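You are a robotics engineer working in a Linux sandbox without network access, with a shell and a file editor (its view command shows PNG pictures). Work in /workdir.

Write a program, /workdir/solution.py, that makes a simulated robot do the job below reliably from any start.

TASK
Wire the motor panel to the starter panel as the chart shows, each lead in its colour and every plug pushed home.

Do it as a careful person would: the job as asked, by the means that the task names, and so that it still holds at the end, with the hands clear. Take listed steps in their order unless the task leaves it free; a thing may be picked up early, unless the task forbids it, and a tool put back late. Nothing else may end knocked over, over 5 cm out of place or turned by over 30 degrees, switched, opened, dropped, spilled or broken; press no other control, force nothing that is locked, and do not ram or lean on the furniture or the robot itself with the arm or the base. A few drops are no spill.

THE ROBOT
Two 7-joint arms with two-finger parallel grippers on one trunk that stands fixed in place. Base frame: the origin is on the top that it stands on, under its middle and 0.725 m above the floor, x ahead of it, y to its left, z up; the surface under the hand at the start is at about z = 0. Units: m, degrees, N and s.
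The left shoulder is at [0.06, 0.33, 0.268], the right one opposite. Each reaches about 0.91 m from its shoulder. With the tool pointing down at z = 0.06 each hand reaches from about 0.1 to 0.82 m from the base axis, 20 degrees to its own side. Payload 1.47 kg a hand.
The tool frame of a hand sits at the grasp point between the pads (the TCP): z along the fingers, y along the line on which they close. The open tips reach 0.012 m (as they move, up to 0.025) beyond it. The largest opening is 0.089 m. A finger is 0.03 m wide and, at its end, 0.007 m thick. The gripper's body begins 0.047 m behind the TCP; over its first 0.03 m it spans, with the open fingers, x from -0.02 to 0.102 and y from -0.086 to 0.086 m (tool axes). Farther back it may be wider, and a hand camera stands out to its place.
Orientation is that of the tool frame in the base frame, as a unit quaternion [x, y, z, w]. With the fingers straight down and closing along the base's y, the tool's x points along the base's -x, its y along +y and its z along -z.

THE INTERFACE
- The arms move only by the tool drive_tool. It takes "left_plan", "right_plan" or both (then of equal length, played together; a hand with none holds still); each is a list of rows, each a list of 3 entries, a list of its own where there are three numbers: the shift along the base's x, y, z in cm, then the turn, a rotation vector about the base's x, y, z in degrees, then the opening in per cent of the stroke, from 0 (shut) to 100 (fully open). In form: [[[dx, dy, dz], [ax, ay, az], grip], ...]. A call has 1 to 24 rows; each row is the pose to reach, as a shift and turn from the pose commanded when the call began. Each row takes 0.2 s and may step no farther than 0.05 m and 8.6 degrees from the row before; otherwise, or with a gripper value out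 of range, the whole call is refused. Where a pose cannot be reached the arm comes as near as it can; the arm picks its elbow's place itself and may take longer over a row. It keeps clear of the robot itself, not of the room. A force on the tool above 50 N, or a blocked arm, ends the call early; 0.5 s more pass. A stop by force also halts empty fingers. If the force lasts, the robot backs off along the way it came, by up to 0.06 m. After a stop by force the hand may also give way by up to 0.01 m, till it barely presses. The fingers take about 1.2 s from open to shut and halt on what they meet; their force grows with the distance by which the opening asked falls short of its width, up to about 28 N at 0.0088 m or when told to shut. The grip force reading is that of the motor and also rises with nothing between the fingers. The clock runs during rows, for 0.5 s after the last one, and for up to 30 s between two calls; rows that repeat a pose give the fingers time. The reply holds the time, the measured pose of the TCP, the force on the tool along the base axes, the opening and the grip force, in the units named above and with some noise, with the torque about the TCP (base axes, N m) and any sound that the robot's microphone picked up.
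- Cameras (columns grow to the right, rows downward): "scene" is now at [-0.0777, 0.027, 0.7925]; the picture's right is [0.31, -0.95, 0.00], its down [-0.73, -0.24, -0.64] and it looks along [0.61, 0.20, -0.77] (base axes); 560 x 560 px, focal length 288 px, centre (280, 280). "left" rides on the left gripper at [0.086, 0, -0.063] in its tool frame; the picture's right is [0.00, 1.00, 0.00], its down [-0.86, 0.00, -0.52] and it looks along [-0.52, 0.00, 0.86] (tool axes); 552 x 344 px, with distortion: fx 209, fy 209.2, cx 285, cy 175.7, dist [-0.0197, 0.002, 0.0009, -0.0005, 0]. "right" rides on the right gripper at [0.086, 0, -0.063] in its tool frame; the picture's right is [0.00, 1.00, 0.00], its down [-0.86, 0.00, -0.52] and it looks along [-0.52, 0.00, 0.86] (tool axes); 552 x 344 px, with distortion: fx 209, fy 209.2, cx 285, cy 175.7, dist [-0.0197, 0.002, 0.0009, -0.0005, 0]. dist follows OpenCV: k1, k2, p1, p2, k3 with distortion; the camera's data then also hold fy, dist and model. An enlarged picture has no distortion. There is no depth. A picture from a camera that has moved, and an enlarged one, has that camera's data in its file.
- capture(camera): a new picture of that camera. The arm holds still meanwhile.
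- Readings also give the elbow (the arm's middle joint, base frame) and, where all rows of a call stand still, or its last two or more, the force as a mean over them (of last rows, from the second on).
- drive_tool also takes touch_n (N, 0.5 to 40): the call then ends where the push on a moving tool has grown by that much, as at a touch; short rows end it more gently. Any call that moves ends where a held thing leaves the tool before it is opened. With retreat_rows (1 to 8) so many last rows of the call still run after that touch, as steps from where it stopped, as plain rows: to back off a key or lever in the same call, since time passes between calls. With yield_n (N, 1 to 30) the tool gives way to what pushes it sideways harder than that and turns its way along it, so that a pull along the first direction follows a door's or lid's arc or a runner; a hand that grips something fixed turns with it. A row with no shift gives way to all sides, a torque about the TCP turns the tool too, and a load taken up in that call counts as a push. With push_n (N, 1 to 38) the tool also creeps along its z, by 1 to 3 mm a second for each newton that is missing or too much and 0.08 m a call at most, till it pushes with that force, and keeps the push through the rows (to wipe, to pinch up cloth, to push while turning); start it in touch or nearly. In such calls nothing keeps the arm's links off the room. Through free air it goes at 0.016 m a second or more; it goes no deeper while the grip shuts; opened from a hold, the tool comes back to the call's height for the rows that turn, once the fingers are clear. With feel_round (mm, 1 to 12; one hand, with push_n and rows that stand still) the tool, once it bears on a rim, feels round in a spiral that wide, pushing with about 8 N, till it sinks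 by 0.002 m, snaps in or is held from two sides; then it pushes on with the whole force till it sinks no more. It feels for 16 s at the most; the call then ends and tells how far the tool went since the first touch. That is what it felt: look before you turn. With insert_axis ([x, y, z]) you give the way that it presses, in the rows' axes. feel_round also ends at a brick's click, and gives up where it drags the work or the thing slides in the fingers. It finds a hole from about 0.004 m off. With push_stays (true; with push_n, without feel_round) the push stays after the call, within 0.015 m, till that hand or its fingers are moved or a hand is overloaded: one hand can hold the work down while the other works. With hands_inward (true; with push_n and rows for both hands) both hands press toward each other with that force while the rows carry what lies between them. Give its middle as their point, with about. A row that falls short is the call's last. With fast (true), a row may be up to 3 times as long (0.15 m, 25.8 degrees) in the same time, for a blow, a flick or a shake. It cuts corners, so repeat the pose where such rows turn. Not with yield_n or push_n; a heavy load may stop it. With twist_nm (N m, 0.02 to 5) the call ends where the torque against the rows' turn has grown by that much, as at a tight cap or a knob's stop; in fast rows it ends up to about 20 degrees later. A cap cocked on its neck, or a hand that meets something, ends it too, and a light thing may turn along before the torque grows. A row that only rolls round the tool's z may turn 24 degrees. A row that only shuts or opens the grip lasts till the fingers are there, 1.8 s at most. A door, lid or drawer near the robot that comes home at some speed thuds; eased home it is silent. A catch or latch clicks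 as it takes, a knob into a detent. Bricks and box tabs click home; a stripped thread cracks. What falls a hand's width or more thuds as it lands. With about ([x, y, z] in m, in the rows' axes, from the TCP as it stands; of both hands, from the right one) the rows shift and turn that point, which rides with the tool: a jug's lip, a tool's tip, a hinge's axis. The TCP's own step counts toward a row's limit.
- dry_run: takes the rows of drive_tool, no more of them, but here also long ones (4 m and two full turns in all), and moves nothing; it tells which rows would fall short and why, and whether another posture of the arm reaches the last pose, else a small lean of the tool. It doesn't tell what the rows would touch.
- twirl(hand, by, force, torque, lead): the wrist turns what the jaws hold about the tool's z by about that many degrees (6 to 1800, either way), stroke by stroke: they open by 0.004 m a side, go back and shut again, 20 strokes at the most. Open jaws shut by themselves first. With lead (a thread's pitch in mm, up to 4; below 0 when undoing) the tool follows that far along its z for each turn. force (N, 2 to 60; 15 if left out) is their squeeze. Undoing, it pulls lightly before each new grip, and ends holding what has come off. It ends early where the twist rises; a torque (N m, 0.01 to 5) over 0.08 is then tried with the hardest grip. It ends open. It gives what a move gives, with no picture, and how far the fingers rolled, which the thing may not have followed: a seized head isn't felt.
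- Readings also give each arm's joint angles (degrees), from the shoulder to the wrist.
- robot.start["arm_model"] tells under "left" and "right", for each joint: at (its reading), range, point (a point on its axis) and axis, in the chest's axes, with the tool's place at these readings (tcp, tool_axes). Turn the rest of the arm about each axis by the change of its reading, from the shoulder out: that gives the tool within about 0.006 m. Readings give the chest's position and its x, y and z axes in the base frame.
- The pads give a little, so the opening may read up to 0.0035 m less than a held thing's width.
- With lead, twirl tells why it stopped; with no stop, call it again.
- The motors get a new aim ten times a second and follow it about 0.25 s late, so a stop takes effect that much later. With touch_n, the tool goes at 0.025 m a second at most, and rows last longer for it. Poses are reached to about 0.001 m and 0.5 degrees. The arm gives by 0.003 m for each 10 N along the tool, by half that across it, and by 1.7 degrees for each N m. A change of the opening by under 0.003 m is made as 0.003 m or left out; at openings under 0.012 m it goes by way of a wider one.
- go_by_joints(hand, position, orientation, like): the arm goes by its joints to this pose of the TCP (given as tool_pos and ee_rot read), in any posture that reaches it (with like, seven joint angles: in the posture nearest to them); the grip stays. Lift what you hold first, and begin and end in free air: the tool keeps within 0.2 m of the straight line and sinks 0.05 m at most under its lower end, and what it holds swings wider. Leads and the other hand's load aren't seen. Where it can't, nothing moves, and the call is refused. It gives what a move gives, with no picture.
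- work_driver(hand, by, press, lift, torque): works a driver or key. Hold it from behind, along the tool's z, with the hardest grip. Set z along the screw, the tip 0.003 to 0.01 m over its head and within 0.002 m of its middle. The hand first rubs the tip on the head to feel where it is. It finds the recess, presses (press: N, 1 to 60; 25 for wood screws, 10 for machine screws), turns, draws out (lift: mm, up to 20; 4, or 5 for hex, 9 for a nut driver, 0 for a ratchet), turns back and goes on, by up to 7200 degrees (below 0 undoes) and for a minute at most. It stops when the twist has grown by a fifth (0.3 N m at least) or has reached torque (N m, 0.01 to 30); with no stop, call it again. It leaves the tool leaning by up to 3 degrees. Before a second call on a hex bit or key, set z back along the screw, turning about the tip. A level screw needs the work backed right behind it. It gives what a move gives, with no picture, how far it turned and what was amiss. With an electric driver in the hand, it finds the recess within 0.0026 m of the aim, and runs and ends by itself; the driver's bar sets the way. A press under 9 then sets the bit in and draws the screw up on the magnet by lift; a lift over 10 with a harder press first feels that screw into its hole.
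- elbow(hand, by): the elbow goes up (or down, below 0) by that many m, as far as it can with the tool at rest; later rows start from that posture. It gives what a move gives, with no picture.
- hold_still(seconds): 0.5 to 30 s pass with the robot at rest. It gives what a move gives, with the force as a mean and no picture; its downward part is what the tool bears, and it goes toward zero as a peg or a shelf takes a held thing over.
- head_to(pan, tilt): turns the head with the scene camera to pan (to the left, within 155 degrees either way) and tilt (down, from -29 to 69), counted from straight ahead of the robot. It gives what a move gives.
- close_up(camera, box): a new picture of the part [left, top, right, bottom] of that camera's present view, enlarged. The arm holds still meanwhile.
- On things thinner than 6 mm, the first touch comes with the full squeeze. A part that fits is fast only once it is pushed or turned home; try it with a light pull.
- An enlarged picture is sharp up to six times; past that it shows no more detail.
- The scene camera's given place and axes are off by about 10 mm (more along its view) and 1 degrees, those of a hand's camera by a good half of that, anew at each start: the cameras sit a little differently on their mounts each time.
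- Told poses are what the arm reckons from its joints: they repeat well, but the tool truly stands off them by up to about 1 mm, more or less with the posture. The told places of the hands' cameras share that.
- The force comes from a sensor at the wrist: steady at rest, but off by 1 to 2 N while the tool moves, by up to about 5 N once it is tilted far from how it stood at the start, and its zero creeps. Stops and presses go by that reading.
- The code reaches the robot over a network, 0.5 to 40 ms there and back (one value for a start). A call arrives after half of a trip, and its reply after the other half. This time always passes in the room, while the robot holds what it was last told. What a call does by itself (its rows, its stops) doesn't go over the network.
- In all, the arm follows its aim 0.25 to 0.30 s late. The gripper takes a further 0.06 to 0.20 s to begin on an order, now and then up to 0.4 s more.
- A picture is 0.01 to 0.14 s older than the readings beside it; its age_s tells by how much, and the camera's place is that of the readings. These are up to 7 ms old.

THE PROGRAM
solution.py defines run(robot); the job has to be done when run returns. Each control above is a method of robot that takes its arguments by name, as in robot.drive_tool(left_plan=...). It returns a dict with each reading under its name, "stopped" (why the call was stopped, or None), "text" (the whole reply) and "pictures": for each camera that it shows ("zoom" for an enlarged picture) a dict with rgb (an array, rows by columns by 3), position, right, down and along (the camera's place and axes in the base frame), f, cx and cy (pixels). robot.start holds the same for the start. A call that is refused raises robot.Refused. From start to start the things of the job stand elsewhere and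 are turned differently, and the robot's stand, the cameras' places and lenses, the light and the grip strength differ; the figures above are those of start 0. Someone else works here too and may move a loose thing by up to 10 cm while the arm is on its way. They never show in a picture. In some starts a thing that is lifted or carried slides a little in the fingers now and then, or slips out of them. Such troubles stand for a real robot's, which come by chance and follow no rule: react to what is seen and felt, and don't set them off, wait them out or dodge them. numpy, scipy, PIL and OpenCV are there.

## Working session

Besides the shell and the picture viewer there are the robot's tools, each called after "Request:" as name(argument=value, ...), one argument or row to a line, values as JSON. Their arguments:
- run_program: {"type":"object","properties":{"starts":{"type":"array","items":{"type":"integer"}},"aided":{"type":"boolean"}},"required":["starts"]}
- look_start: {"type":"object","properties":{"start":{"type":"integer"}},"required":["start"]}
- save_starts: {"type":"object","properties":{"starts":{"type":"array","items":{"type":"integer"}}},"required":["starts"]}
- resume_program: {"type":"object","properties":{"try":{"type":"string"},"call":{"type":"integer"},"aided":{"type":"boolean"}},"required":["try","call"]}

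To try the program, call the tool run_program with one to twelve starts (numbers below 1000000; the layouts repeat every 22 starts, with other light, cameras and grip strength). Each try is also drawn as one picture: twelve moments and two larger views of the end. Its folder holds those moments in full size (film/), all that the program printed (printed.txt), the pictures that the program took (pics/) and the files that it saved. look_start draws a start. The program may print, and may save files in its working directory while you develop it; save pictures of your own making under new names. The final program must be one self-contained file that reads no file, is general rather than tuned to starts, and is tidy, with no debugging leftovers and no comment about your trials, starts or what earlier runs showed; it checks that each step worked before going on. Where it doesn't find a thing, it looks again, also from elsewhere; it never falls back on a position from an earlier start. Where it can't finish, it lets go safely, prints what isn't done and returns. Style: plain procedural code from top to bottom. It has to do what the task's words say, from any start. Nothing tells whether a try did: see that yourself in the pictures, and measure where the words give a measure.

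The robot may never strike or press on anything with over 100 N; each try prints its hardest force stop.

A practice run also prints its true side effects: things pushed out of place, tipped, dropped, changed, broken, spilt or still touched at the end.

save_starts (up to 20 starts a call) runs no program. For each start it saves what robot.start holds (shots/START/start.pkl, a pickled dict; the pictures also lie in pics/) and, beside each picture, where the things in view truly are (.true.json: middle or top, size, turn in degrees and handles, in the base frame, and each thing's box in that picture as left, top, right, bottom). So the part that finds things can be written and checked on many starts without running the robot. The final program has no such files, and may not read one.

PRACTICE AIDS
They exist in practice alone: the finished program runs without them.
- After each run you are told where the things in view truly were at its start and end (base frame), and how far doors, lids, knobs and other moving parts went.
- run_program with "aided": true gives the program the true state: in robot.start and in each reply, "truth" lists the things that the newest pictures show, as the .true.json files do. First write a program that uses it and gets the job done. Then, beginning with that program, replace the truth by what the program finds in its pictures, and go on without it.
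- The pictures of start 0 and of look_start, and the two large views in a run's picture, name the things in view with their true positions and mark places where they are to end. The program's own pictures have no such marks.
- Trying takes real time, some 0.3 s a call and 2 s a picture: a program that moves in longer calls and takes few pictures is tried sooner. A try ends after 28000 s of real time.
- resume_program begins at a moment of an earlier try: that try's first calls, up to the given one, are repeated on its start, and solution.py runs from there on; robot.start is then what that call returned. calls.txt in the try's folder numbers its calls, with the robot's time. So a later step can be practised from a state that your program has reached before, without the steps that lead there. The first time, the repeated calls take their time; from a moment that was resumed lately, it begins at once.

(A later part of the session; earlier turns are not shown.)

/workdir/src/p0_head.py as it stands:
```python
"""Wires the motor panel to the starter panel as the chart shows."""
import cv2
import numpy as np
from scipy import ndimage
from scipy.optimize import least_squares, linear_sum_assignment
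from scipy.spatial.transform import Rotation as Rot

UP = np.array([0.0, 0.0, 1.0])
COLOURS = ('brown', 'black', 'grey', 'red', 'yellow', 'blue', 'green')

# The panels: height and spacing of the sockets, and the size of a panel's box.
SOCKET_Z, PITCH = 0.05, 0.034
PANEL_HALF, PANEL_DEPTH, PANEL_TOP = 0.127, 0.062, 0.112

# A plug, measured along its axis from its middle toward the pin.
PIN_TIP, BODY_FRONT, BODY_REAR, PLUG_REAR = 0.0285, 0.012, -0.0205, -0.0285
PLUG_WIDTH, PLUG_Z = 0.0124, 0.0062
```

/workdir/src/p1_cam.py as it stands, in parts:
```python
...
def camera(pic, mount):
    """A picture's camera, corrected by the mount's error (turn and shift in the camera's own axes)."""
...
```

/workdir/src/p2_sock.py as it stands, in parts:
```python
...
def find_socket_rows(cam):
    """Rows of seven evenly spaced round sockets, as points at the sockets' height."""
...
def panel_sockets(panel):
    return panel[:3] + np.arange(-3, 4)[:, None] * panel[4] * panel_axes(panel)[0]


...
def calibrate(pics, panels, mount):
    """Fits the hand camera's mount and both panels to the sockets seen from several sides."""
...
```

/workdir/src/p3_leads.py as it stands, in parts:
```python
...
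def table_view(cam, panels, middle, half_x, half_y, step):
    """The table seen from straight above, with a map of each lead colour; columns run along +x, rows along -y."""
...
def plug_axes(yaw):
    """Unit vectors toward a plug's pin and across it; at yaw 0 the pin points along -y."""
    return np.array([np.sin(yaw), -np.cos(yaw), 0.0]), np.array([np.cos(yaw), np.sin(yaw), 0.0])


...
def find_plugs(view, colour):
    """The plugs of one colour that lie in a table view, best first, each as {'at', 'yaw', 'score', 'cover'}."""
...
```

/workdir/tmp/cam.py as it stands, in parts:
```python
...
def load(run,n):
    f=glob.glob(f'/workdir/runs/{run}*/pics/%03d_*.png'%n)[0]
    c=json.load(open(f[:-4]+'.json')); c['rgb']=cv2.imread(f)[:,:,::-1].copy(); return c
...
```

```bash
cd /workdir; cat src/p3_leads.py; cat exp_common.py; cat tmp/lib.py; cat tmp/v.py
```

```text
# ---------------------------------------------------------------- leads on the table

def ramp(value, low, high):
    return np.clip((value - low) / (high - low), 0, 1)


def panel_corners(panel, margin=0.0):
    along, out = panel_axes(panel)
    foot = panel[:3] * [1, 1, 0]
    return np.array([foot + a * (PANEL_HALF + margin) * along + b * out + c * UP for a in (-1, 1)
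                     for b in (margin, -PANEL_DEPTH - margin) for c in (0, PANEL_TOP + margin)])


def colour_shares(ratio):
    """For colours given as ratios to a neutral ground's: how much each belongs to each of the leads' colours."""
    red, green, blue = np.moveaxis(ratio, -1, 0)
    hue = np.degrees(np.arctan2(np.sqrt(3) * (green - blue), 2 * red - green - blue))
    spread, light = np.ptp(ratio, axis=-1), np.log(ratio.mean(-1))
    fullness = spread / ratio.max(-1)
    vivid = ramp(spread, 0.25, 0.5)
    return {'red': vivid * ((hue > -25) & (hue <= 8)),
            'brown': ramp(spread, 0.13, 0.26) * ((hue > 8) & (hue <= 34)),
            'yellow': vivid * ((hue > 34) & (hue <= 80)),
            'green': ramp(spread, 0.2, 0.4) * ((hue > 80) & (hue <= 170)),
            'blue': vivid * ramp(fullness, 0.15, 0.25) * ((hue > -170) & (hue <= -100)),
            'grey': (1 - ramp(fullness, 0.18, 0.26)) * ramp(light + np.clip(blue - red, -0.1, 0.1), 0.17, 0.32),
            'black': (1 - ramp(spread, 0.13, 0.22)) * ramp(-light, 0.15, 0.4)}


def table_view(cam, panels, middle, half_x, half_y, step):
    """The table seen from straight above, with a map of each lead colour; columns run along +x, rows along -y."""
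    corner = np.array([middle[0] - half_x, middle[1] + half_y, PLUG_Z])
    points = grid(corner, np.array([step, 0, 0]), np.array([0, -step, 0]), int(2 * half_x / step), int(2 * half_y / step))
    rgb, seen = sample(cam, points)
    hidden = np.zeros(cam['rgb'].shape[:2], np.uint8)
    for panel in panels:
        cv2.fillConvexPoly(hidden, cv2.convexHull(project(cam, panel_corners(panel, 0.003)).astype(np.int32)), 1)
    seen &= sample(cam, points, hidden)[0] == 0
    logs = np.log(cv2.GaussianBlur(rgb, (0, 0), 0.0005 / step) + 6)
    if seen.sum() < 500:
        seen[:] = False
        tint = np.zeros_like(logs)
    else:
        cast = logs - logs.mean(2, keepdims=True)
        bare = seen & (np.linalg.norm(cast - np.median(cast[seen], 0), axis=2) < 0.14)
        bare = cv2.erode(bare.astype(np.uint8), np.ones((3, 3), np.uint8)) > 0
        nearest = ndimage.distance_transform_edt(~bare, return_distances=False, return_indices=True)
        shrink = step / 0.002
        small = cv2.resize(rgb[tuple(nearest)], None, fx=shrink, fy=shrink, interpolation=cv2.INTER_AREA)
        ground = cv2.GaussianBlur(cv2.medianBlur(small.astype(np.uint8), 31).astype(np.float32), (0, 0), 1.5)
        tint = logs - np.log(cv2.resize(ground, rgb.shape[1::-1], interpolation=cv2.INTER_LINEAR) + 6)
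    maps = {name: (share * seen).astype(np.float32) for name, share in colour_shares(np.exp(tint)).items()}
    return {'corner': corner, 'step': step, 'rgb': rgb, 'tint': tint, 'seen': seen, 'maps': maps,
            'taken': np.minimum(sum(maps.values()), 1), 'from': cam['at']}


def plug_axes(yaw):
    """Unit vectors toward a plug's pin and across it; at yaw 0 the pin points along -y."""
    return np.array([np.sin(yaw), -np.cos(yaw), 0.0]), np.array([np.cos(yaw), np.sin(yaw), 0.0])


def view_at(view, image, x, y, yaw, along, across):
    """An image of a table view, read at points given in the axes of plugs at (x, y, yaw): one row a plug."""
    x, y, yaw = (np.reshape(value, (-1, 1)) for value in np.broadcast_arrays(x, y, yaw))
    columns = (x + along * np.sin(yaw) + across * np.cos(yaw) - view['corner'][0]) / view['step']
    rows = (view['corner'][1] - y + along * np.cos(yaw) - across * np.sin(yaw)) / view['step']
    return cv2.remap(image.astype(np.float32, copy=False), columns.astype(np.float32), rows.astype(np.float32), cv2.INTER_LINEAR)


def plug_pattern():
    """Points round a plug, with weights for its own colour there, for bare table and for metal."""
    along, across = (part.ravel() for part in np.meshgrid(np.arange(-0.0445, 0.042, 0.001), np.arange(-0.0115, 0.012, 0.001)))
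    side = np.abs(across)
    body = (along > BODY_REAR) & (along < BODY_FRONT) & (side < 0.006)
    neck = ((along > PLUG_REAR) & (along < BODY_REAR) & (side < 0.004)) | ((along < PLUG_REAR) & (side < 0.002))
    pin = (along > BODY_FRONT) & (along < PIN_TIP) & (side < 0.002)
    beyond = (along > PIN_TIP + 0.002) & (side < 0.003)
    around = ~(body | neck | pin) & (along > PLUG_REAR - 0.006) & (along < BODY_FRONT + 0.012)
    inside = (body | neck) / body.sum()
    return along, across, inside - (0.7 * around + beyond) / body.sum(), -inside, pin / body.sum()


def plug_parts():
    """The corners of a plug's body, neck and pin: along its axis, across it and upward."""
    turn = np.radians(np.arange(0, 360, 30))
    ring = np.c_[np.cos(turn), np.sin(turn)]
    square = np.array([(a * u, b * v) for u, v in ((1, 0.68), (0.68, 1)) for a in (-1, 1) for b in (-1, 1)]) * PLUG_WIDTH / 2
    return [np.array([(along, *point) for along, section in sections for point in section]) for sections in (
        ((BODY_FRONT, square), (BODY_REAR + 0.002, square), (BODY_REAR, 0.75 * square)),
        ((BODY_REAR, 0.0043 * ring), (PLUG_REAR, 0.0043 * ring)),
        ((BODY_FRONT, 0.002 * ring), (PIN_TIP, 0.0018 * ring)))]


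def outline_points(shapes, spacing):
    """Points and normals on the outline that several convex sets of flat points make together."""
    hulls = [cv2.convexHull(np.float32(shape / spacing))[:, 0] for shape in shapes]
    points, normals = [], []
    for hull in hulls:
        for a, b in zip(hull, np.roll(hull, -1, 0)):
            count = int(round(np.linalg.norm(b - a)))
            for k in range(count):
                point = a + (b - a) * (k + 0.5) / count
                if all(other is hull or cv2.pointPolygonTest(other, tuple(map(float, point)), True) < -0.5 for other in hulls):
                    points.append(point * spacing)
                    normals.append(unit([b[1] - a[1], a[0] - b[0]]))
    return np.array(points), np.array(normals)


def fit_outline(view, pose):
    """Moves a plug's pose till its outline, as the camera sees it, lies on the picture's edges."""
    ahead, across = plug_axes(pose[2])
    eye = np.array([ahead, across, UP]) @ (view['from'] - [pose[0], pose[1], PLUG_Z])
    points, normals = outline_points([eye[:2] + (part - eye)[:, :2] * eye[2] / (eye[2] - part[:, 2:]) for part in plug_parts()], 0.0008)
    reach = max(0.0007, view['step'])
    weight = 1 + 2 * np.abs(normals[:, 0])

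    def strength(poses):
        inner, outer = (view_at(view, view['tint'], *poses.T, *(points + side * reach * normals).T) for side in (-1, 1))
        return np.tanh(np.linalg.norm(inner - outer, axis=2) / 0.6) @ weight / weight.sum()

    for count, size in ((4, 0.0009), (2, 0.0004), (1, 0.0002)):
        steps = (np.indices((2 * count + 1,) * 3).reshape(3, -1).T - count) * size
        near = pose + np.c_[steps[:, :2] @ np.array([ahead, across])[:, :2], 40 * steps[:, 2]]
        values = strength(near)
        pose = near[values.argmax()]
    return pose, values.max()


def find_plugs(view, colour):
    """The plugs of one colour that lie in a table view, best first, each as {'at', 'yaw', 'score', 'cover'}."""
    own = view['maps'][colour]
    bare = (view['seen'] * (1 - view['taken'])).astype(np.float32)
    metal = view['maps']['grey'] - (own if colour != 'grey' else 0)
    along, across, own_weight, bare_weight, pin_weight = plug_pattern()

    def scores(x, y, yaw):
        return sum(view_at(view, image, x, y, yaw, along, across) @ weight
                   for image, weight in ((own, own_weight), (bare, bare_weight), (metal, pin_weight)))

    thick = cv2.GaussianBlur(own, (0, 0), 0.004 / view['step'])
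    plugs = []
    for _ in range(8):
        _, most, _, (column, row) = cv2.minMaxLoc(thick)
        if most < 0.45:
            break
        cv2.circle(thick, (column, row), int(0.012 / view['step']), 0, -1)
        yaws, shifts = (part.ravel() for part in np.meshgrid(np.radians(np.arange(0, 360, 10)), np.arange(-0.010, 0.021, 0.005)))
        tries = np.c_[view['corner'][0] + column * view['step'] + shifts * np.sin(yaws),
                      view['corner'][1] - row * view['step'] - shifts * np.cos(yaws), yaws]
        first = scores(*tries.T)
        best = tries[first.argmax()]
        flipped = tries[np.where(np.cos(yaws - best[2]) < 0, first, -9).argmax()]
        fits = []
        for pose in (best, flipped):
            for size in (0.002, 0.002, 0.001, 0.001, 0.0005, 0.0005, 0.00025):
                near = pose + (np.indices((3, 3, 3)).reshape(3, -1).T - 1) * [size, size, 35 * size]
                values = scores(*near.T)
                pose = near[values.argmax()]
            fits.append((values.max(), pose))
        score, pose = max(fits, key=lambda fit: fit[0])
        if score > 0.45:
            pose, edge = fit_outline(view, pose)
            plugs.append({'at': np.array([pose[0], pose[1], PLUG_Z]), 'yaw': (pose[2] + np.pi) % (2 * np.pi) - np.pi, 'edge': edge,
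                          'score': score, 'colour': colour, 'lead': abs(fits[0][0] - fits[1][0])})
    kept = []
    for plug in sorted(plugs, key=lambda plug: -plug['score']):
        if all(not same_plug(plug, other) for other in kept):
            kept.append(plug)
    return kept


def same_plug(plug, other):
    ahead, across = plug_axes(other['yaw'])
    return abs((plug['at'] - other['at']) @ ahead) < 0.03 and abs((plug['at'] - other['at']) @ across) < 0.01
import numpy as np, time, pickle
from scipy.spatial.transform import Rotation as Rot
S = {}
def pose(hand='left'):
    r = S['r']
    return np.array(r[hand+'_tool_pos']), Rot.from_quat(r[hand+'_ee_rot'])
LOG = []
def log(*a):
    open('log.txt', 'a').write(' '.join(str(x) for x in a)+'\n')
def show(r, hand='left'):
    S['r'] = r
    extra = [l for l in r['text'].split('\n') if not l.startswith(('left_', 'right_', 'chest', 'head pan', 'clock', 'left joints', 'right joints', 'hardest', 'stops so'))]
    log(r['clock'], r[hand+'_tool_pos'], 'F', r[hand+'_contact_force'], 'T', r[hand+'_torque'], 'w', r[hand+'_gripper_width'], r[hand+'_gripper_force'], extra)
def move(robot, hand, p, R, grip=100, hold=0, **kw):
    p0, R0 = pose(hand)
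    d = np.array(p)-p0; a = (R*R0.inv()).as_rotvec(degrees=True)
    n = int(max(np.ceil(np.linalg.norm(d)/0.03), np.ceil(np.linalg.norm(a)/7.5), 1))
    rows = [[list(d*100*k/n), list(a*k/n), grip] for k in range(1, n+1)]
    show(robot.drive_tool(**{hand+'_plan': rows+rows[-1:]*hold}, **kw), hand)
def rel(robot, d, grip, hold=0, **kw):
    show(robot.drive_tool(left_plan=[[list(np.array(d)*100.), [0,0,0], grip]]*(1+hold), **kw))
DOWN = Rot.from_quat([0,1,0,0])
def ori(yaw=0, pitch=0, roll=0):
    return Rot.from_euler('z', yaw, degrees=True)*Rot.from_euler('y', -roll, degrees=True)*Rot.from_euler('x', -pitch, degrees=True)*Rot.from_euler('z', -90, degrees=True)*DOWN
def begin(robot):
    S['r'] = robot.start
    p, R = pose('right')
    move(robot, 'right', [0.48, -0.14, 0.48], R)
    show(robot.go_by_joints(hand='left', position=[0.5, 0.2, 0.2], orientation=list(ori().as_quat()), like=[15, 0, 0, 110, 0, 70, 105]))
def pick(robot, x, y, yaw):
    back = Rot.from_euler('z', yaw, degrees=True).apply([0, 0.009, 0])
    p = np.array([x, y, 0])+back
    move(robot, 'left', p+[0,0,0.12], ori(yaw), 30)
    move(robot, 'left', p+[0,0,0.035], ori(yaw), 30)
    move(robot, 'left', p+[0,0,0.0275], ori(yaw), 30, hold=1)
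    rel(robot, [0,0,0], 0)
    move(robot, 'left', p+[0,0.02,0.11], ori(yaw), 0)
def over(robot, x):
    R = ori(0, -10, 15*(x > 0.6))
    move(robot, 'left', np.array([x, 0.25, 0.27])-R.apply([0.086, 0, -0.063]), R, 100, hold=1)
    robot.close_up(camera='left', box=[85, 20, 485, 270])
import glob, json, os, cv2, numpy as np
np.set_printoptions(precision=4,suppress=True,linewidth=170)
exec(''.join(open(f).read() for f in sorted(glob.glob('/workdir/src/p*.py'))))
def loadf(f):
    c=json.load(open(f[:-4]+'.json')); c['rgb']=cv2.imread(f)[:,:,::-1].copy(); return c
def num(f): return int(os.path.basename(f).split('_')[0])
def picfiles(run): return [f for f in sorted(glob.glob(f'/workdir/runs/{run}/pics/*.png'),key=num) if num(f)>0]
def pics_of(run): return [loadf(f) for f in picfiles(run)]
def save(im,name='a'): cv2.imwrite(f'/workdir/tmp/{name}.png',np.clip(im,0,255).astype(np.uint8)[...,::-1] if im.ndim==3 else np.clip(im,0,255).astype(np.uint8))
def tile(ims,cols):
    h=max(i.shape[0] for i in ims); w=max(i.shape[1] for i in ims)
    out=np.zeros((h*((len(ims)+cols-1)//cols),w*cols,3),np.float32)
    for k,i in enumerate(ims):
        if i.ndim==2: i=np.dstack([i]*3)
        out[k//cols*h:k//cols*h+i.shape[0],k%cols*w:k%cols*w+i.shape[1]]=i
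    return out
PAINT={'red':(255,0,0),'brown':(150,80,20),'yellow':(255,255,0),'green':(0,200,0),'blue':(0,80,255),'grey':(255,255,255),'black':(255,0,255)}
def paint(v):
    im=np.zeros(v['rgb'].shape,np.float32)+40*v['seen'][...,None]
    for c,m in v['maps'].items(): im+=m[...,None]*np.array(PAINT[c])
    return im
def px(v,p): return (int(round((p[0]-v['corner'][0])/v['step'])),int(round((v['corner'][1]-p[1])/v['step'])))
def drawplug(im,v,p):
    a,_=plug_axes(p['yaw']); cv2.arrowedLine(im,px(v,p['at']-0.029*a),px(v,p['at']+0.029*a),(0,255,255),1,tipLength=.15)
    cv2.putText(im,'%s %.2f'%(p['colour'][:3],p['score']),px(v,p['at']+0.04*a-[0.015,0,0]),0,0.33,(0,255,255),1)
def truth(s):
    th={}
    for c in ['scene','left','right']:
        for t in json.load(open(f'/workdir/shots/{s%22}/pics/000_{c}.true.json'))['things']:
            if 'plug' in t['name']: th[(t['name'],tuple(t['centre']))]=t
    return list(th.values())
import sys, glob, cv2, numpy as np, os
# usage: v.py run cols scale n1 n2 ...
run=glob.glob(f'/workdir/runs/{sys.argv[1]}*')[0]; cols=int(sys.argv[2]); sc=float(sys.argv[3])
fs=[]
for n in sys.argv[4:]:
    if '-' in n:
        a,b=map(int,n.split('-')); fs+=[f for f in sorted(glob.glob(run+'/pics/*.png'),key=lambda f:int(os.path.basename(f).split('_')[0])) if a<=int(os.path.basename(f).split('_')[0])<=b]
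    else: fs+=sorted(glob.glob(run+'/pics/%03d_*.png'%int(n)))
ims=[]
for f in fs:
    im=cv2.imread(f); c=np.zeros((348,552,3),np.uint8)
    if im.shape[0]>348: im=cv2.resize(im,(348,348),interpolation=cv2.INTER_AREA)
    c[:im.shape[0],:im.shape[1]]=im
    c=cv2.resize(c,None,fx=sc,fy=sc,interpolation=cv2.INTER_CUBIC if sc>1 else cv2.INTER_AREA)
    cv2.putText(c,os.path.basename(f)[:-4],(3,14),0,0.5,(255,0,255),1); ims.append(c)
while len(ims)%cols: ims.append(ims[0]*0)
cv2.imwrite('/workdir/tmp/a.png',np.vstack([np.hstack(ims[i:i+cols]) for i in range(0,len(ims),cols)]))
```

```bash
cd /workdir; cat tmp/t6.py; cat tmp/t4.py; ls runs/006_start0 runs/006_start0/pics; cat runs/006_start0/calls.txt | cut -c1-200; ls start0/pics
```

```text
from lib import *
import pickle,time
ims=[]; st={c:[] for c in COLOURS}; errs=[]
for s in [0,1,3,9,12,19]:
    P=pics_of(f'006_start{s}'); m,p=pickle.load(open(f'cal{s}.pkl','rb')); T=truth(s)
    for pic in P[-3:]:
        cam=camera(pic,m); t=time.time()
        v=table_view(cam,p,[cam['at'][0]+0.05*(cam['at'][0]>.6),0.19],0.2,0.14,0.0007)
        im=paint(v)
        for c in COLOURS:
            for q in find_plugs(v,c):
                drawplug(im,v,q); x,y=px(v,q['at']); d=v['tint'][y,x]; st[c].append([d.mean(),d[0]-d[1],d[2]-(d[0]+d[1])/2,q['score'],q['lead'],q['edge']])
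                for tt in T:
                    e=q['at']-tt['centre']
                    if tt['name'].startswith(c) and np.linalg.norm(e)<0.02: errs.append([*(e[:2]*1000),np.degrees(q['yaw'])-(tt['yaw']%360-180)])
        if s in(0,3,19): ims.append(im)
print(time.time()-t)
for c in st: print(c,len(st[c]),np.min(st[c],0).round(2),np.max(st[c],0).round(2))
print(np.mean(errs,0),np.std(errs,0),np.abs(errs).max(0))
save(tile(ims,3))
from lib import *
import time,pickle
for s in [0,1,3,9,12,19]:
    P=pics_of(f'006_start{s}'); t=time.time()
    rows=find_socket_rows(camera(P[0],np.zeros(6)))
    panels=[np.r_[r[3],np.arctan2(*(r[6]-r[0])[1::-1]),np.linalg.norm(r[6]-r[0])/6] for r in rows]
    print(s,len(rows),panels)
    for sub in (range(9),[0,1,2,3,4,7],[0,3,4,5,6,8]):
        m,p,n,e=calibrate([P[i] for i in sub],panels,np.zeros(6))
        print('   ',np.degrees(m[:3]).round(2),(m[3:]*1000).round(1),p[0],p[1],n,round(e,3),round(time.time()-t,1))
        if len(sub)==9: pickle.dump((m,p),open(f'cal{s}.pkl','wb'))
runs/006_start0:
calls.txt
film
film.png
log.txt
pics
printed.txt
solution.py

runs/006_start0/pics:
000_left.json
000_left.png
000_right.json
000_right.png
000_scene.json
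000_scene.png
005_left.json
005_left.png
007_left.json
007_left.png
010_left.json
010_left.png
012_left.json
012_left.png
014_left.json
014_left.png
017_left.json
017_left.png
019_left.json
019_left.png
021_left.json
021_left.png
024_left.json
024_left.png
026_left.json
026_left.png
027_zoom.json
027_zoom.png
030_zoom.json
030_zoom.png
032_zoom.json
032_zoom.png
034_zoom.json
034_zoom.png
1 2.2 s drive_tool
2 7.4 s go_by_joints
3 8.5 s drive_tool
4 8.5 s capture
5 10.5 s drive_tool
6 10.5 s capture
7 13.0 s drive_tool
8 13.0 s capture
9 15.0 s drive_tool
10 15.0 s capture
11 17.3 s drive_tool
12 17.3 s capture
13 19.3 s drive_tool
14 19.3 s capture
15 21.8 s drive_tool
16 21.8 s capture
17 23.8 s drive_tool
18 23.8 s capture
19 26.1 s drive_tool
20 26.1 s capture
21 28.7 s drive_tool
22 28.7 s capture
23 28.7 s close_up
24 31.6 s drive_tool
25 31.6 s close_up
26 33.8 s drive_tool
27 33.8 s close_up
28 35.9 s drive_tool
29 35.9 s close_up
000_left.json
000_left.png
000_right.json
000_right.png
000_scene.json
000_scene.png
```

View /workdir/start0/pics/000_scene.png

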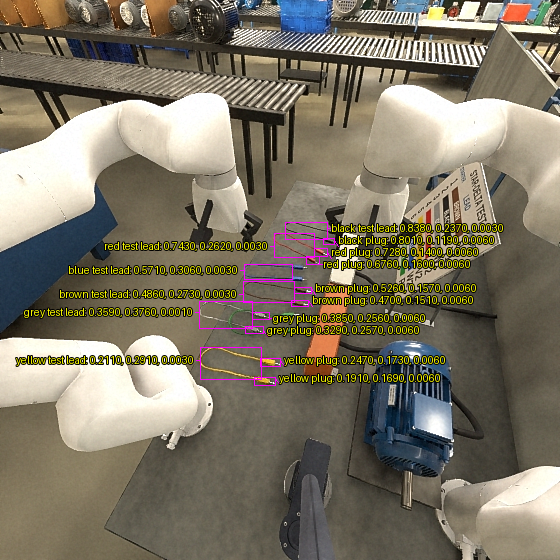

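```bash
cd /workdir/tmp; python v.py 006_start0 3 1 5 12 14 27 30 32 34 24 21; cat ../runs/006_start0/solution.py | tail -40
```

```text
    return np.array(r[hand+'_tool_pos']), Rot.from_quat(r[hand+'_ee_rot'])
SKIP = ('chest', 'head pan', 'hardest', 'stops so')
LOG = []
def show(r, hand='left'):
    S['r'] = r
    other = 'right' if hand == 'left' else 'left'
    LOG.append(' | '.join(l.replace(hand+'_', '') for l in r['text'].split('\n') if not l.startswith(SKIP+(other,))))
    if r['stopped']: print(LOG[-1])
def move(robot, hand, p, R, grip=100, **kw):
    p0, R0 = pose(hand)
    d = np.array(p)-p0; a = (R*R0.inv()).as_rotvec(degrees=True)
    n = int(max(np.ceil(np.linalg.norm(d)/0.04), np.ceil(np.linalg.norm(a)/7.5), 1))
    rows = [[list(d*100*k/n), list(a*k/n), grip] for k in range(1, n+1)]
    show(robot.drive_tool(**{hand+'_plan': rows+rows[-1:]*2}, **kw), hand)
DOWN = Rot.from_quat([0,1,0,0])
def ori(yaw=0, pitch=0, roll=0):
    return Rot.from_euler('z', yaw, degrees=True)*Rot.from_euler('y', -roll, degrees=True)*Rot.from_euler('x', -pitch, degrees=True)*Rot.from_euler('z', -90, degrees=True)*DOWN
def aim(target, R, d, down):
    a = np.radians(31+down)
    return np.array(target)-R.apply(np.array([0.086, 0, -0.063])+d*np.array([-np.sin(a), 0, np.cos(a)]))
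M, C, T = [0.37, 0.07, 0.05], [0.5, 0.07, 0.05], [0.63, 0.07, 0.05]
VIEWS = [(C, 0, 35, .32, -15), (M, 28, 30, .22, -10), (M, -28, 30, .22, -10), (M, 0, 5, .21, 8), (T, 0, 5, .21, 8), (T, 28, 30, .22, -10), (T, -28, 30, .22, -10), (T, 0, 50, .22, -20),(M, 0, 50, .22, -20)]
def run(robot):
    S['r'] = robot.start
    p, R = pose('right')
    move(robot, 'right', [0.48, -0.14, 0.48], R)
    R = ori(0, 35)
    show(robot.go_by_joints(hand='left', position=list(aim(C, R, .32, -15)), orientation=list(R.as_quat()), like=[5, 0, 0, 110, 35, 70, 80]))
    for t, yaw, pitch, d, down in VIEWS:
        R = ori(yaw, pitch)
        move(robot, 'left', aim(t, R, d, down), R)
        robot.capture(camera='left')
    move(robot, 'left', [0.62, 0.15, 0.32], ori(0, 59))
    robot.capture(camera='left')
    robot.close_up(camera='left', box=[145, 60, 425, 236])
    for x in (0.7, 0.5, 0.3):
        R = ori(0, -10, 15*(x > 0.6))
        move(robot, 'left', np.array([x, 0.25, 0.27])-R.apply([0.086, 0, -0.063]), R)
        robot.close_up(camera='left', box=[85, 0, 485, 250])
    open('log.txt', 'w').write('\n'.join(LOG))
```

View /workdir/tmp/a.png

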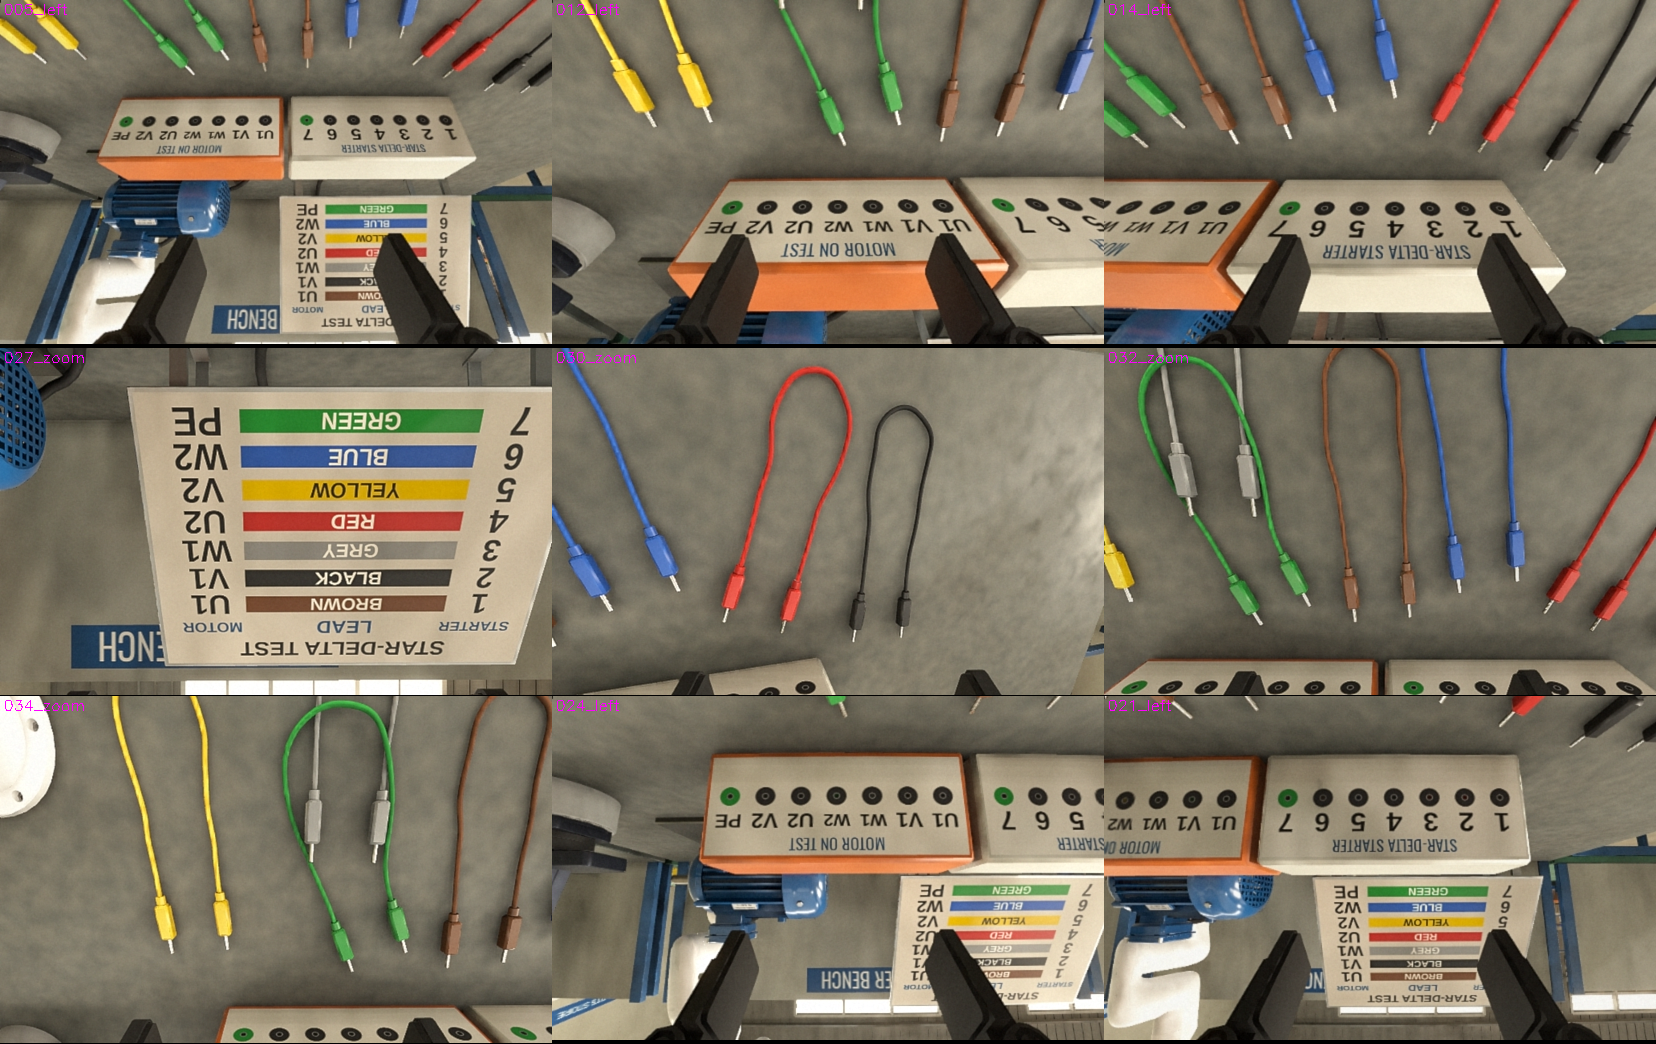

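```bash
cd /workdir; cat tmp/kin.py; python -c "
import pickle
s=pickle.load(open('shots/0/start.pkl','rb'))
print(s.keys())
for k,v in s['arm_model']['left'].items(): print(k,v)
"; cat runs/008_start0/log.txt | cut -c1-330 | tail -30
```

```text
import pickle, numpy as np
from scipy.spatial.transform import Rotation as Rot
from scipy.optimize import least_squares
d=pickle.load(open('/workdir/shots/0/start.pkl','rb'))
def fk(q,hand='left',pts=False):
    m=d['arm_model'][hand]
    R=np.eye(3); t=np.zeros(3); P=[]
    for a,p,q0,qq in zip(m['axis'],m['point'],m['at'],q):
        a=np.array(a)/np.linalg.norm(a); p=np.array(p)
        P.append(R@p+t+[0,0,0.268])
        r=Rot.from_rotvec(a*np.radians(qq-q0)).as_matrix()
        t=t+R@(p-r@p); R=R@r
    out=R@np.array(m['tcp'])+t+[0,0,0.268], R@np.array(m['tool_axes']).T
    return out+(P,) if pts else out
def ik(p,R,q0,hand='left',w=1e-5):
    lim=np.array(d['arm_model'][hand]['range'])
    def f(q):
        pp,RR=fk(q,hand)
        return np.r_[pp-p,0.3*Rot.from_matrix(RR@R.T).as_rotvec(),w*q[2],w*q[4]]
    r=least_squares(f,q0,bounds=(lim[:,0],lim[:,1]))
    return r.x, np.linalg.norm(r.fun[:6])
DOWN=np.diag([-1.,1,-1])
Y=Rot.from_euler('z',-90,degrees=True).as_matrix()@DOWN
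if __name__=='__main__':
    np.set_printoptions(precision=3,suppress=True)
    print(fk([0]*7,pts=True))
    for x,y,z in [(0.2,0.1,.025),(0.2,.25,.025),(0.3,0.11,.06),(0.5,0.11,.06),(0.7,0.11,.06),(0.75,0.11,.06),(0.8,0.11,.06),(0.8,0.15,.025),(0.85,.12,.025),(0.9,.15,.025)]:
        for tilt in [0,10,20,30,40]:
            q,e=ik(np.array([x,y,z]),Rot.from_euler('y',-tilt,degrees=True).as_matrix()@Y,[20,20,0,90,0,70,110])
            if e<1e-3: print(x,y,z,tilt,q.round(0),round(e,4)); break
dict_keys(['stopped', 'text', 'clock', 'left_tool_pos', 'left_ee_rot', 'left_contact_force', 'left_torque', 'left_gripper_width', 'left_gripper_force', 'left_joint angles', 'left_elbow', 'right_tool_pos', 'right_ee_rot', 'right_contact_force', 'right_torque', 'right_gripper_width', 'right_gripper_force', 'right_joint angles', 'right_elbow', 'chest position', 'chest axes', 'head pan, tilt', 'pictures', 'arm_model'])
at [38.73, -40.76, -22.09, 129.18, -14.27, 89.37, -158.32]
range [[-175.0, 175.0], [-116.0, 118.0], [-175.0, 175.0], [-3.0, 181.0], [-175.0, 175.0], [-95.0, 178.0], [-175.0, 175.0]]
point [[0.06, 0.33, 0.0], [0.06, 0.33, 0.0], [-0.0892, 0.4497, 0.222], [-0.0481, 0.442, 0.2537], [0.2776, 0.3323, 0.3256], [0.2776, 0.3323, 0.3256], [0.3484, 0.3042, 0.2287]]
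axis [[0.0, 0.0, -1.0], [0.6256, 0.7801, 0.0], [0.5093, -0.4085, -0.7575], [0.3575, 0.9011, -0.2455], [-0.9286, 0.371, 0.0096], [0.3711, 0.9286, 0.0011], [-0.0017, -0.0005, 1.0]]
slides [False, False, False, False, False, False, False]
tcp [0.3486, 0.3043, 0.0789]
tool_axes [[-1.0, 0.0017, -0.0017], [0.0017, 1.0, 0.0005], [0.0017, 0.0005, -1.0]]
24.7 [0.4716, 0.1212, 0.0715] F [0.1, -0.1, 0.0] T [0.01, 0.03, 0.0] w 0.0123 27.5 []
offset 0.003 0
25.6 [0.4731, 0.1172, 0.0717] F [-0.2, 0.0, -0.1] T [-0.01, -0.03, 0.0] w 0.0123 28.1 []
26.8 [0.4731, 0.112, 0.0714] F [0.2, 0.9, -0.2] T [0.0, 0.02, 0.01] w 0.0123 28.0 ["stopped in row 1 (left hand): the force on the tool changed by as much as was asked; the commanded pose now lies on the row's line, as far along as the tool got"]
27.5 [0.473, 0.1215, 0.0712] F [-0.1, 0.0, 0.1] T [-0.01, 0.0, 0.0] w 0.0123 27.3 []
offset 0 0.0015
28.4 [0.4697, 0.1171, 0.0733] F [0.1, 0.1, -0.1] T [-0.02, 0.03, 0.01] w 0.0123 28.1 []
29.6 [0.4703, 0.1118, 0.0728] F [0.1, 0.4, -0.6] T [0.01, 0.04, 0.0] w 0.0123 27.6 ["stopped in row 1 (left hand): the force on the tool changed by as much as was asked; the commanded pose now lies on the row's line, as far along as the tool got"]
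30.3 [0.4698, 0.1217, 0.0728] F [0.0, 0.0, 0.1] T [0.0, 0.01, 0.01] w 0.0123 27.4 []
offset 0 -0.0015
31.3 [0.4704, 0.1171, 0.0701] F [0.0, 0.1, -0.1] T [-0.02, 0.01, 0.01] w 0.0123 28.1 []
32.4 [0.4701, 0.11, 0.0709] F [-0.4, -0.6, 1.0] T [-0.08, 0.04, -0.02] w 0.0123 28.0 ["stopped in row 1 (left hand): the force on the tool changed by as much as was asked; the commanded pose now lies on the row's line, as far along as the tool got"]
33.2 [0.4698, 0.1213, 0.0698] F [0.0, 0.1, 0.0] T [-0.02, 0.01, 0.0] w 0.0123 27.7 []
offset 0 0.0025
34.1 [0.4704, 0.1167, 0.0743] F [0.1, 0.2, 0.0] T [-0.03, 0.02, 0.01] w 0.0123 27.6 []
35.2 [0.4705, 0.1121, 0.074] F [0.1, 0.6, 0.0] T [0.01, 0.01, 0.0] w 0.0123 27.6 ["stopped in row 1 (left hand): the force on the tool changed by as much as was asked; the commanded pose now lies on the row's line, as far along as the tool got"]
35.9 [0.4702, 0.1217, 0.074] F [0.2, -0.4, 0.1] T [0.06, 0.05, 0.0] w 0.0123 28.2 []
offset 0 -0.0025
36.9 [0.4699, 0.1178, 0.0688] F [0.1, 0.2, -0.1] T [-0.02, 0.03, 0.01] w 0.0123 28.3 []
38.0 [0.4702, 0.1121, 0.0689] F [0.3, 0.7, -0.1] T [-0.01, 0.05, 0.0] w 0.0123 27.4 ["stopped in row 1 (left hand): the force on the tool changed by as much as was asked; the commanded pose now lies on the row's line, as far along as the tool got"]
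38.7 [0.4696, 0.1219, 0.0686] F [0.1, 0.3, -0.4] T [-0.04, 0.02, 0.01] w 0.0123 28.1 []
39.7 [0.4707, 0.117, 0.0721] F [0.2, 0.1, 0.0] T [-0.01, 0.04, 0.01] w 0.0123 28.6 []
push
43.2 [0.4702, 0.0956, 0.0707] F [-5.9, 24.5, 7.0] T [0.22, 0.16, -0.26] w 0.0129 27.8 ['heard: snap']
44.4 [0.4702, 0.0956, 0.0707] F [-6.0, 24.5, 6.9] T [0.21, 0.14, -0.26] w 0.0129 27.8 []
pull
45.7 [0.47, 0.0958, 0.0705] F [0.4, -0.1, -2.3] T [0.06, 0.01, 0.02] w 0.0123 27.6 ["stopped in row 1 (left hand): the force on the tool changed by as much as was asked; the commanded pose now lies on the row's line, as far along as the tool got"]
46.9 [0.4698, 0.0961, 0.0717] F [0.0, 0.0, 0.0] T [0.0, 0.01, 0.0] w 0.0224 0.0 []
47.6 [0.4697, 0.0958, 0.1119] F [-0.1, -0.2, 0.2] T [0.03, 0.0, 0.01] w 0.0224 0.0 []
49.1 [0.5011, 0.1767, 0.1929] F [0.2, 0.0, 0.0] T [-0.01, 0.03, 0.01] w 0.0885 0.1 []
```

```bash
cd /workdir; cat > src/p4_move.py <<'EOF'


# ---------------------------------------------------------------- moving the left hand

def attitude(angles):
    """The tool pointing down with its camera toward +y, leant toward -y (pitch) and +x (roll), then turned (yaw)."""
    yaw, pitch, roll = angles
    return Rot.from_euler('xyz', [-pitch, -roll, yaw], degrees=True) * Rot.from_euler('z', -90, degrees=True) * Rot.from_quat([0, 1, 0, 0])


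def tool_at(job):
    return np.array(job['now']['left_tool_pos'])


def drive(job, rows, **options):
    """Plays rows on the left arm; tells whether they ran to their end."""
    job['now'] = job['robot'].drive_tool(left_plan=rows, **options)
    trace(job)
    return not job['now']['stopped']


def rows_to(job, position, angles, most=22):
    """Rows of a straight way toward a pose, no more than one call takes, and the share of the way they cover."""
    shift, turn = position - tool_at(job), np.subtract(angles, job['angles'])
    count = int(max(np.linalg.norm(shift) / 0.04, np.abs(turn).sum() / 7)) + 1
    back = Rot.from_quat(job['now']['left_ee_rot']).inv()
    shares = np.arange(1, min(count, most) + 1) / count
    return [[(100 * share * shift).tolist(), (attitude(job['angles'] + share * turn) * back).as_rotvec(degrees=True).tolist(),
             job['opening']] for share in shares], shares[-1]


def read_angles(job):
    """The tool's yaw, pitch and roll, with the yaw counted on from its last value."""
    turn = Rot.from_quat(job['now']['left_ee_rot']) * attitude((0, 0, 0)).inv()
    pitch, roll, yaw = turn.as_euler('xyz', degrees=True) * [-1, -1, 1]
    return yaw, pitch, roll


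def move(job, position, angles=None, opening=None, **options):
    """Moves the tool in a straight line; tells whether it arrived."""
    angles = job['angles'] if angles is None else np.array(angles, float)
    job['opening'] = job['opening'] if opening is None else opening
    share = 0
    while share < 1:
        rows, share = rows_to(job, position, angles)
        arrived = drive(job, rows, **options)
        aim = job['angles'] + share * (angles - job['angles'])
        yaw, pitch, roll = read_angles(job)
        middle = (aim[0] + job['angles'][0]) / 2
        job['angles'] = np.array([middle + (yaw - middle + 180) % 360 - 180, pitch, roll])
        if not arrived or np.abs(job['angles'] - aim).max() > 3:
            return False
        job['angles'] = aim
    return np.linalg.norm(tool_at(job) - position) < 0.004


def settle(job, position, within=0.0003):
    """Corrects the tool's place till it reads as asked."""
    for _ in range(4):
        if np.linalg.norm(tool_at(job) - position) > within:
            move(job, position)


def set_opening(job, opening):
    job['opening'] = opening
    drive(job, [[[0, 0, 0], [0, 0, 0], opening]])


def look(job, box=None):
    """A picture of the left hand's camera, whole or a part of it enlarged."""
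    if box is None:
        return job['robot'].capture(camera='left')['pictures']['left']
    return job['robot'].close_up(camera='left', box=list(box))['pictures']['zoom']


def tool_for_view(target, angles, distance, below):
    """Where the tool must be for its camera to see a point from that far, so many degrees below the picture's middle."""
    slant = np.radians(31 + below)
    return target - attitude(angles).apply(CAMERA_IN_TOOL + distance * np.array([-np.sin(slant), 0, np.cos(slant)]))
EOF
cat >> src/p0_head.py <<'EOF'

CAMERA_IN_TOOL = np.array([0.086, 0, -0.063])
EOF
cat > dev_trace.py <<'EOF'


def log(*a):
    open('log.txt', 'a').write(' '.join(str(x) for x in a) + '\n')


def trace(job):
    r = job['now']
    extra = [l[:150] for l in r['text'].split('\n') if not l.startswith(('left_', 'right_', 'chest', 'head pan', 'clock', 'left joints', 'right joints', 'hardest', 'stops so'))]
    log('   ', r['clock'], r['left_tool_pos'], np.round(read_angles(job), 1), 'F', r['left_contact_force'], 'w', r['left_gripper_width'], extra or '')


np.set_printoptions(precision=4, suppress=True, linewidth=170)
EOF
cat > exp1.py <<'EOF'


WIRING = {'brown': (6, 13), 'black': (5, 12), 'grey': (4, 11), 'red': (2, 10), 'yellow': (1, 9), 'blue': (3, 8), 'green': (0, 7)}

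def begin(robot):
    job = {'robot': robot, 'now': robot.start, 'opening': 100}
    shift = np.array([0.48, -0.14, 0.48]) - robot.start['right_tool_pos']
    n = int(np.linalg.norm(shift) / 0.04) + 1
    robot.drive_tool(right_plan=[[list(100 * shift * k / n), [0, 0, 0], 100] for k in range(1, n + 1)])
    job['angles'] = np.array([0, 35.0, 0])
    job['now'] = robot.go_by_joints(hand='left', position=list(tool_for_view(np.array([0.5, 0.07, 0.05]), job['angles'], 0.32, -15)),
                                    orientation=list(attitude(job['angles']).as_quat()), like=[5, 0, 0, 110, 35, 70, 80])
    pics = [look(job)]
    rows = find_socket_rows(camera(pics[0], np.zeros(6)))
    panels = [np.r_[r[3], np.arctan2(*(r[6] - r[0])[1::-1]), np.linalg.norm(r[6] - r[0]) / 6] for r in rows]
    for n, yaw, pitch, d, below in ((1, 0, 50, .22, -20), (1, 28, 30, .22, -10), (1, 0, 5, .21, 8), (0, 0, 5, .21, 8), (0, -28, 30, .22, -10), (0, 0, 50, .22, -20)):
        move(job, tool_for_view(panels[n][:3], (yaw, pitch, 0), d, below), (yaw, pitch, 0))
        pics.append(look(job))
    job['mount'], job['panels'], count, err = calibrate(pics, panels, np.zeros(6))
    log(job['mount'], job['panels'], count, err)
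    return job

def top(job, x):
    ang = (0, -10, 15 * (x > 0.6))
    move(job, np.array([x, 0.26, 0.36]) - attitude(ang).apply(CAMERA_IN_TOOL), ang, 100)
    cam = camera(look(job, [115, 0, 455, 214]), job['mount'])
    return table_view(cam, job['panels'], [x + 0.05 * (x > 0.6), 0.2], 0.22, 0.2, 0.0008)

def run(robot):
    job = begin(robot)
    sockets = np.vstack([panel_sockets(p) for p in job['panels']])
    for colour, x in (('green', .37), ('brown', .5), ('blue', .57), ('red', .68), ('grey', .37), ('yellow', .28)):
        for end in (0, 1):
            v = top(job, x)
            plugs = [p for p in find_plugs(v, colour) if p['score'] > 0.7 and np.linalg.norm((p['at'] - sockets[WIRING[colour][0]] - [0, 0, 0])[:2]) > 0.045 * end]
            log(colour, end, plugs)
            if not plugs:
                continue
            plug = min(plugs[:2 - end], key=lambda p: p['at'][0])
            ahead, _ = plug_axes(plug['yaw'])
            move(job, plug['at'] * [1, 1, 0] - 0.01 * ahead + 0.12 * UP, (np.degrees(plug['yaw']), 0, 0))
            v = table_view(camera(look(job, [165, 65, 405, 216]), job['mount']), job['panels'], plug['at'], 0.07, 0.07, 0.0004)
            near = [p for p in find_plugs(v, colour) if np.linalg.norm(p['at'] - plug['at']) < 0.02]
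            log('near', near)
            if not near:
                continue
            plug = near[0]
            ahead, _ = plug_axes(plug['yaw'])
            at = plug['at'] * [1, 1, 0] - 0.01 * ahead
            move(job, at + 0.07 * UP, (np.degrees(plug['yaw']), 0, 0))
            set_opening(job, 27)
            move(job, at + 0.045 * UP)
            settle(job, at + 0.045 * UP)
            move(job, at + 0.0275 * UP, touch_n=8)
            set_opening(job, 0)
            move(job, at + 0.11 * UP - 0.02 * ahead, touch_n=10)
            s = sockets[WIRING[colour][end]]
            pre = s + [0, 0.046, 0.0212]
            move(job, pre * [1, 1, 0] + [0, 0.015, 0.11], (0, 0, 0), touch_n=10)
            move(job, pre)
            settle(job, pre)
            look(job, [205, 215, 365, 315])
            drive(job, [[[0, 0, 0], [0, 0, 0], 0]] * 15, push_n=25, insert_axis=[0, -1, 0])
            drive(job, [[[0, 1, 0], [0, 0, 0], 0]], touch_n=3)
            set_opening(job, 27)
            move(job, tool_at(job) + 0.06 * UP)
    for x in (0.3, 0.5, 0.7):
        top(job, x)
EOF
cat src/p*.py dev_trace.py exp1.py > solution.py
```

```text
(no output)
```

Request:
run_program(
  starts=[0],
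)

```text
start 0: the program ran to its end; ended at 474 s after 308 calls; force stops 5, the hardest at 57 N; side effects: none; picture: runs/010_start0/film.png
truly, at the start (base frame, m): brown test lead middle [0.486, 0.273, 0.003]; brown plug middle [0.526, 0.157, 0.006], turned -175.0 degrees; brown plug middle [0.47, 0.151, 0.006], turned -175.0 degrees; black test lead middle [0.838, 0.237, 0.003]; black plug middle [0.857, 0.116, 0.006], turned -180.0 degrees; black plug middle [0.801, 0.119, 0.006], turned 173.0 degrees; grey test lead middle [0.359, 0.376, 0.001]; grey plug middle [0.385, 0.256, 0.006], turned 179.0 degrees; grey plug middle [0.329, 0.257, 0.006], turned 179.0 degrees; red test lead middle [0.743, 0.262, 0.003]; red plug middle [0.728, 0.14, 0.006], turned 161.0 degrees; red plug middle [0.676, 0.16, 0.006], turned 158.0 degrees; yellow test lead middle [0.211, 0.291, 0.003]; yellow plug middle [0.247, 0.173, 0.006], turned -176.0 degrees; yellow plug middle [0.191, 0.169, 0.006], turned -176.0 degrees; blue test lead middle [0.571, 0.306, 0.003]
truly, at the end (base frame, m): brown test lead middle [0.439, 0.2, 0.017]; brown plug middle [0.431, 0.103, 0.006], turned 171.0 degrees; brown plug middle [0.47, 0.093, 0.049], turned -180.0 degrees; black test lead middle [0.838, 0.237, 0.003]; black plug middle [0.857, 0.116, 0.006], turned -180.0 degrees; black plug middle [0.801, 0.119, 0.006], turned 173.0 degrees; grey test lead middle [0.52, 0.199, 0.031]; grey plug middle [0.466, 0.348, 0.006], turned -6.0 degrees; grey plug middle [0.68, 0.134, 0.006], turned -130.0 degrees; red test lead middle [0.483, 0.173, 0.035]; red plug middle [0.632, 0.088, 0.05], turned -180.0 degrees; red plug middle [0.334, 0.088, 0.05], turned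 180.0 degrees; yellow test lead middle [0.488, 0.233, 0.021]; yellow plug middle [0.603, 0.112, 0.012], turned -160.0 degrees; yellow plug middle [0.316, 0.196, 0.006], turned 111.0 degrees; blue test lead middle [0.466, 0.195, 0.024]
```

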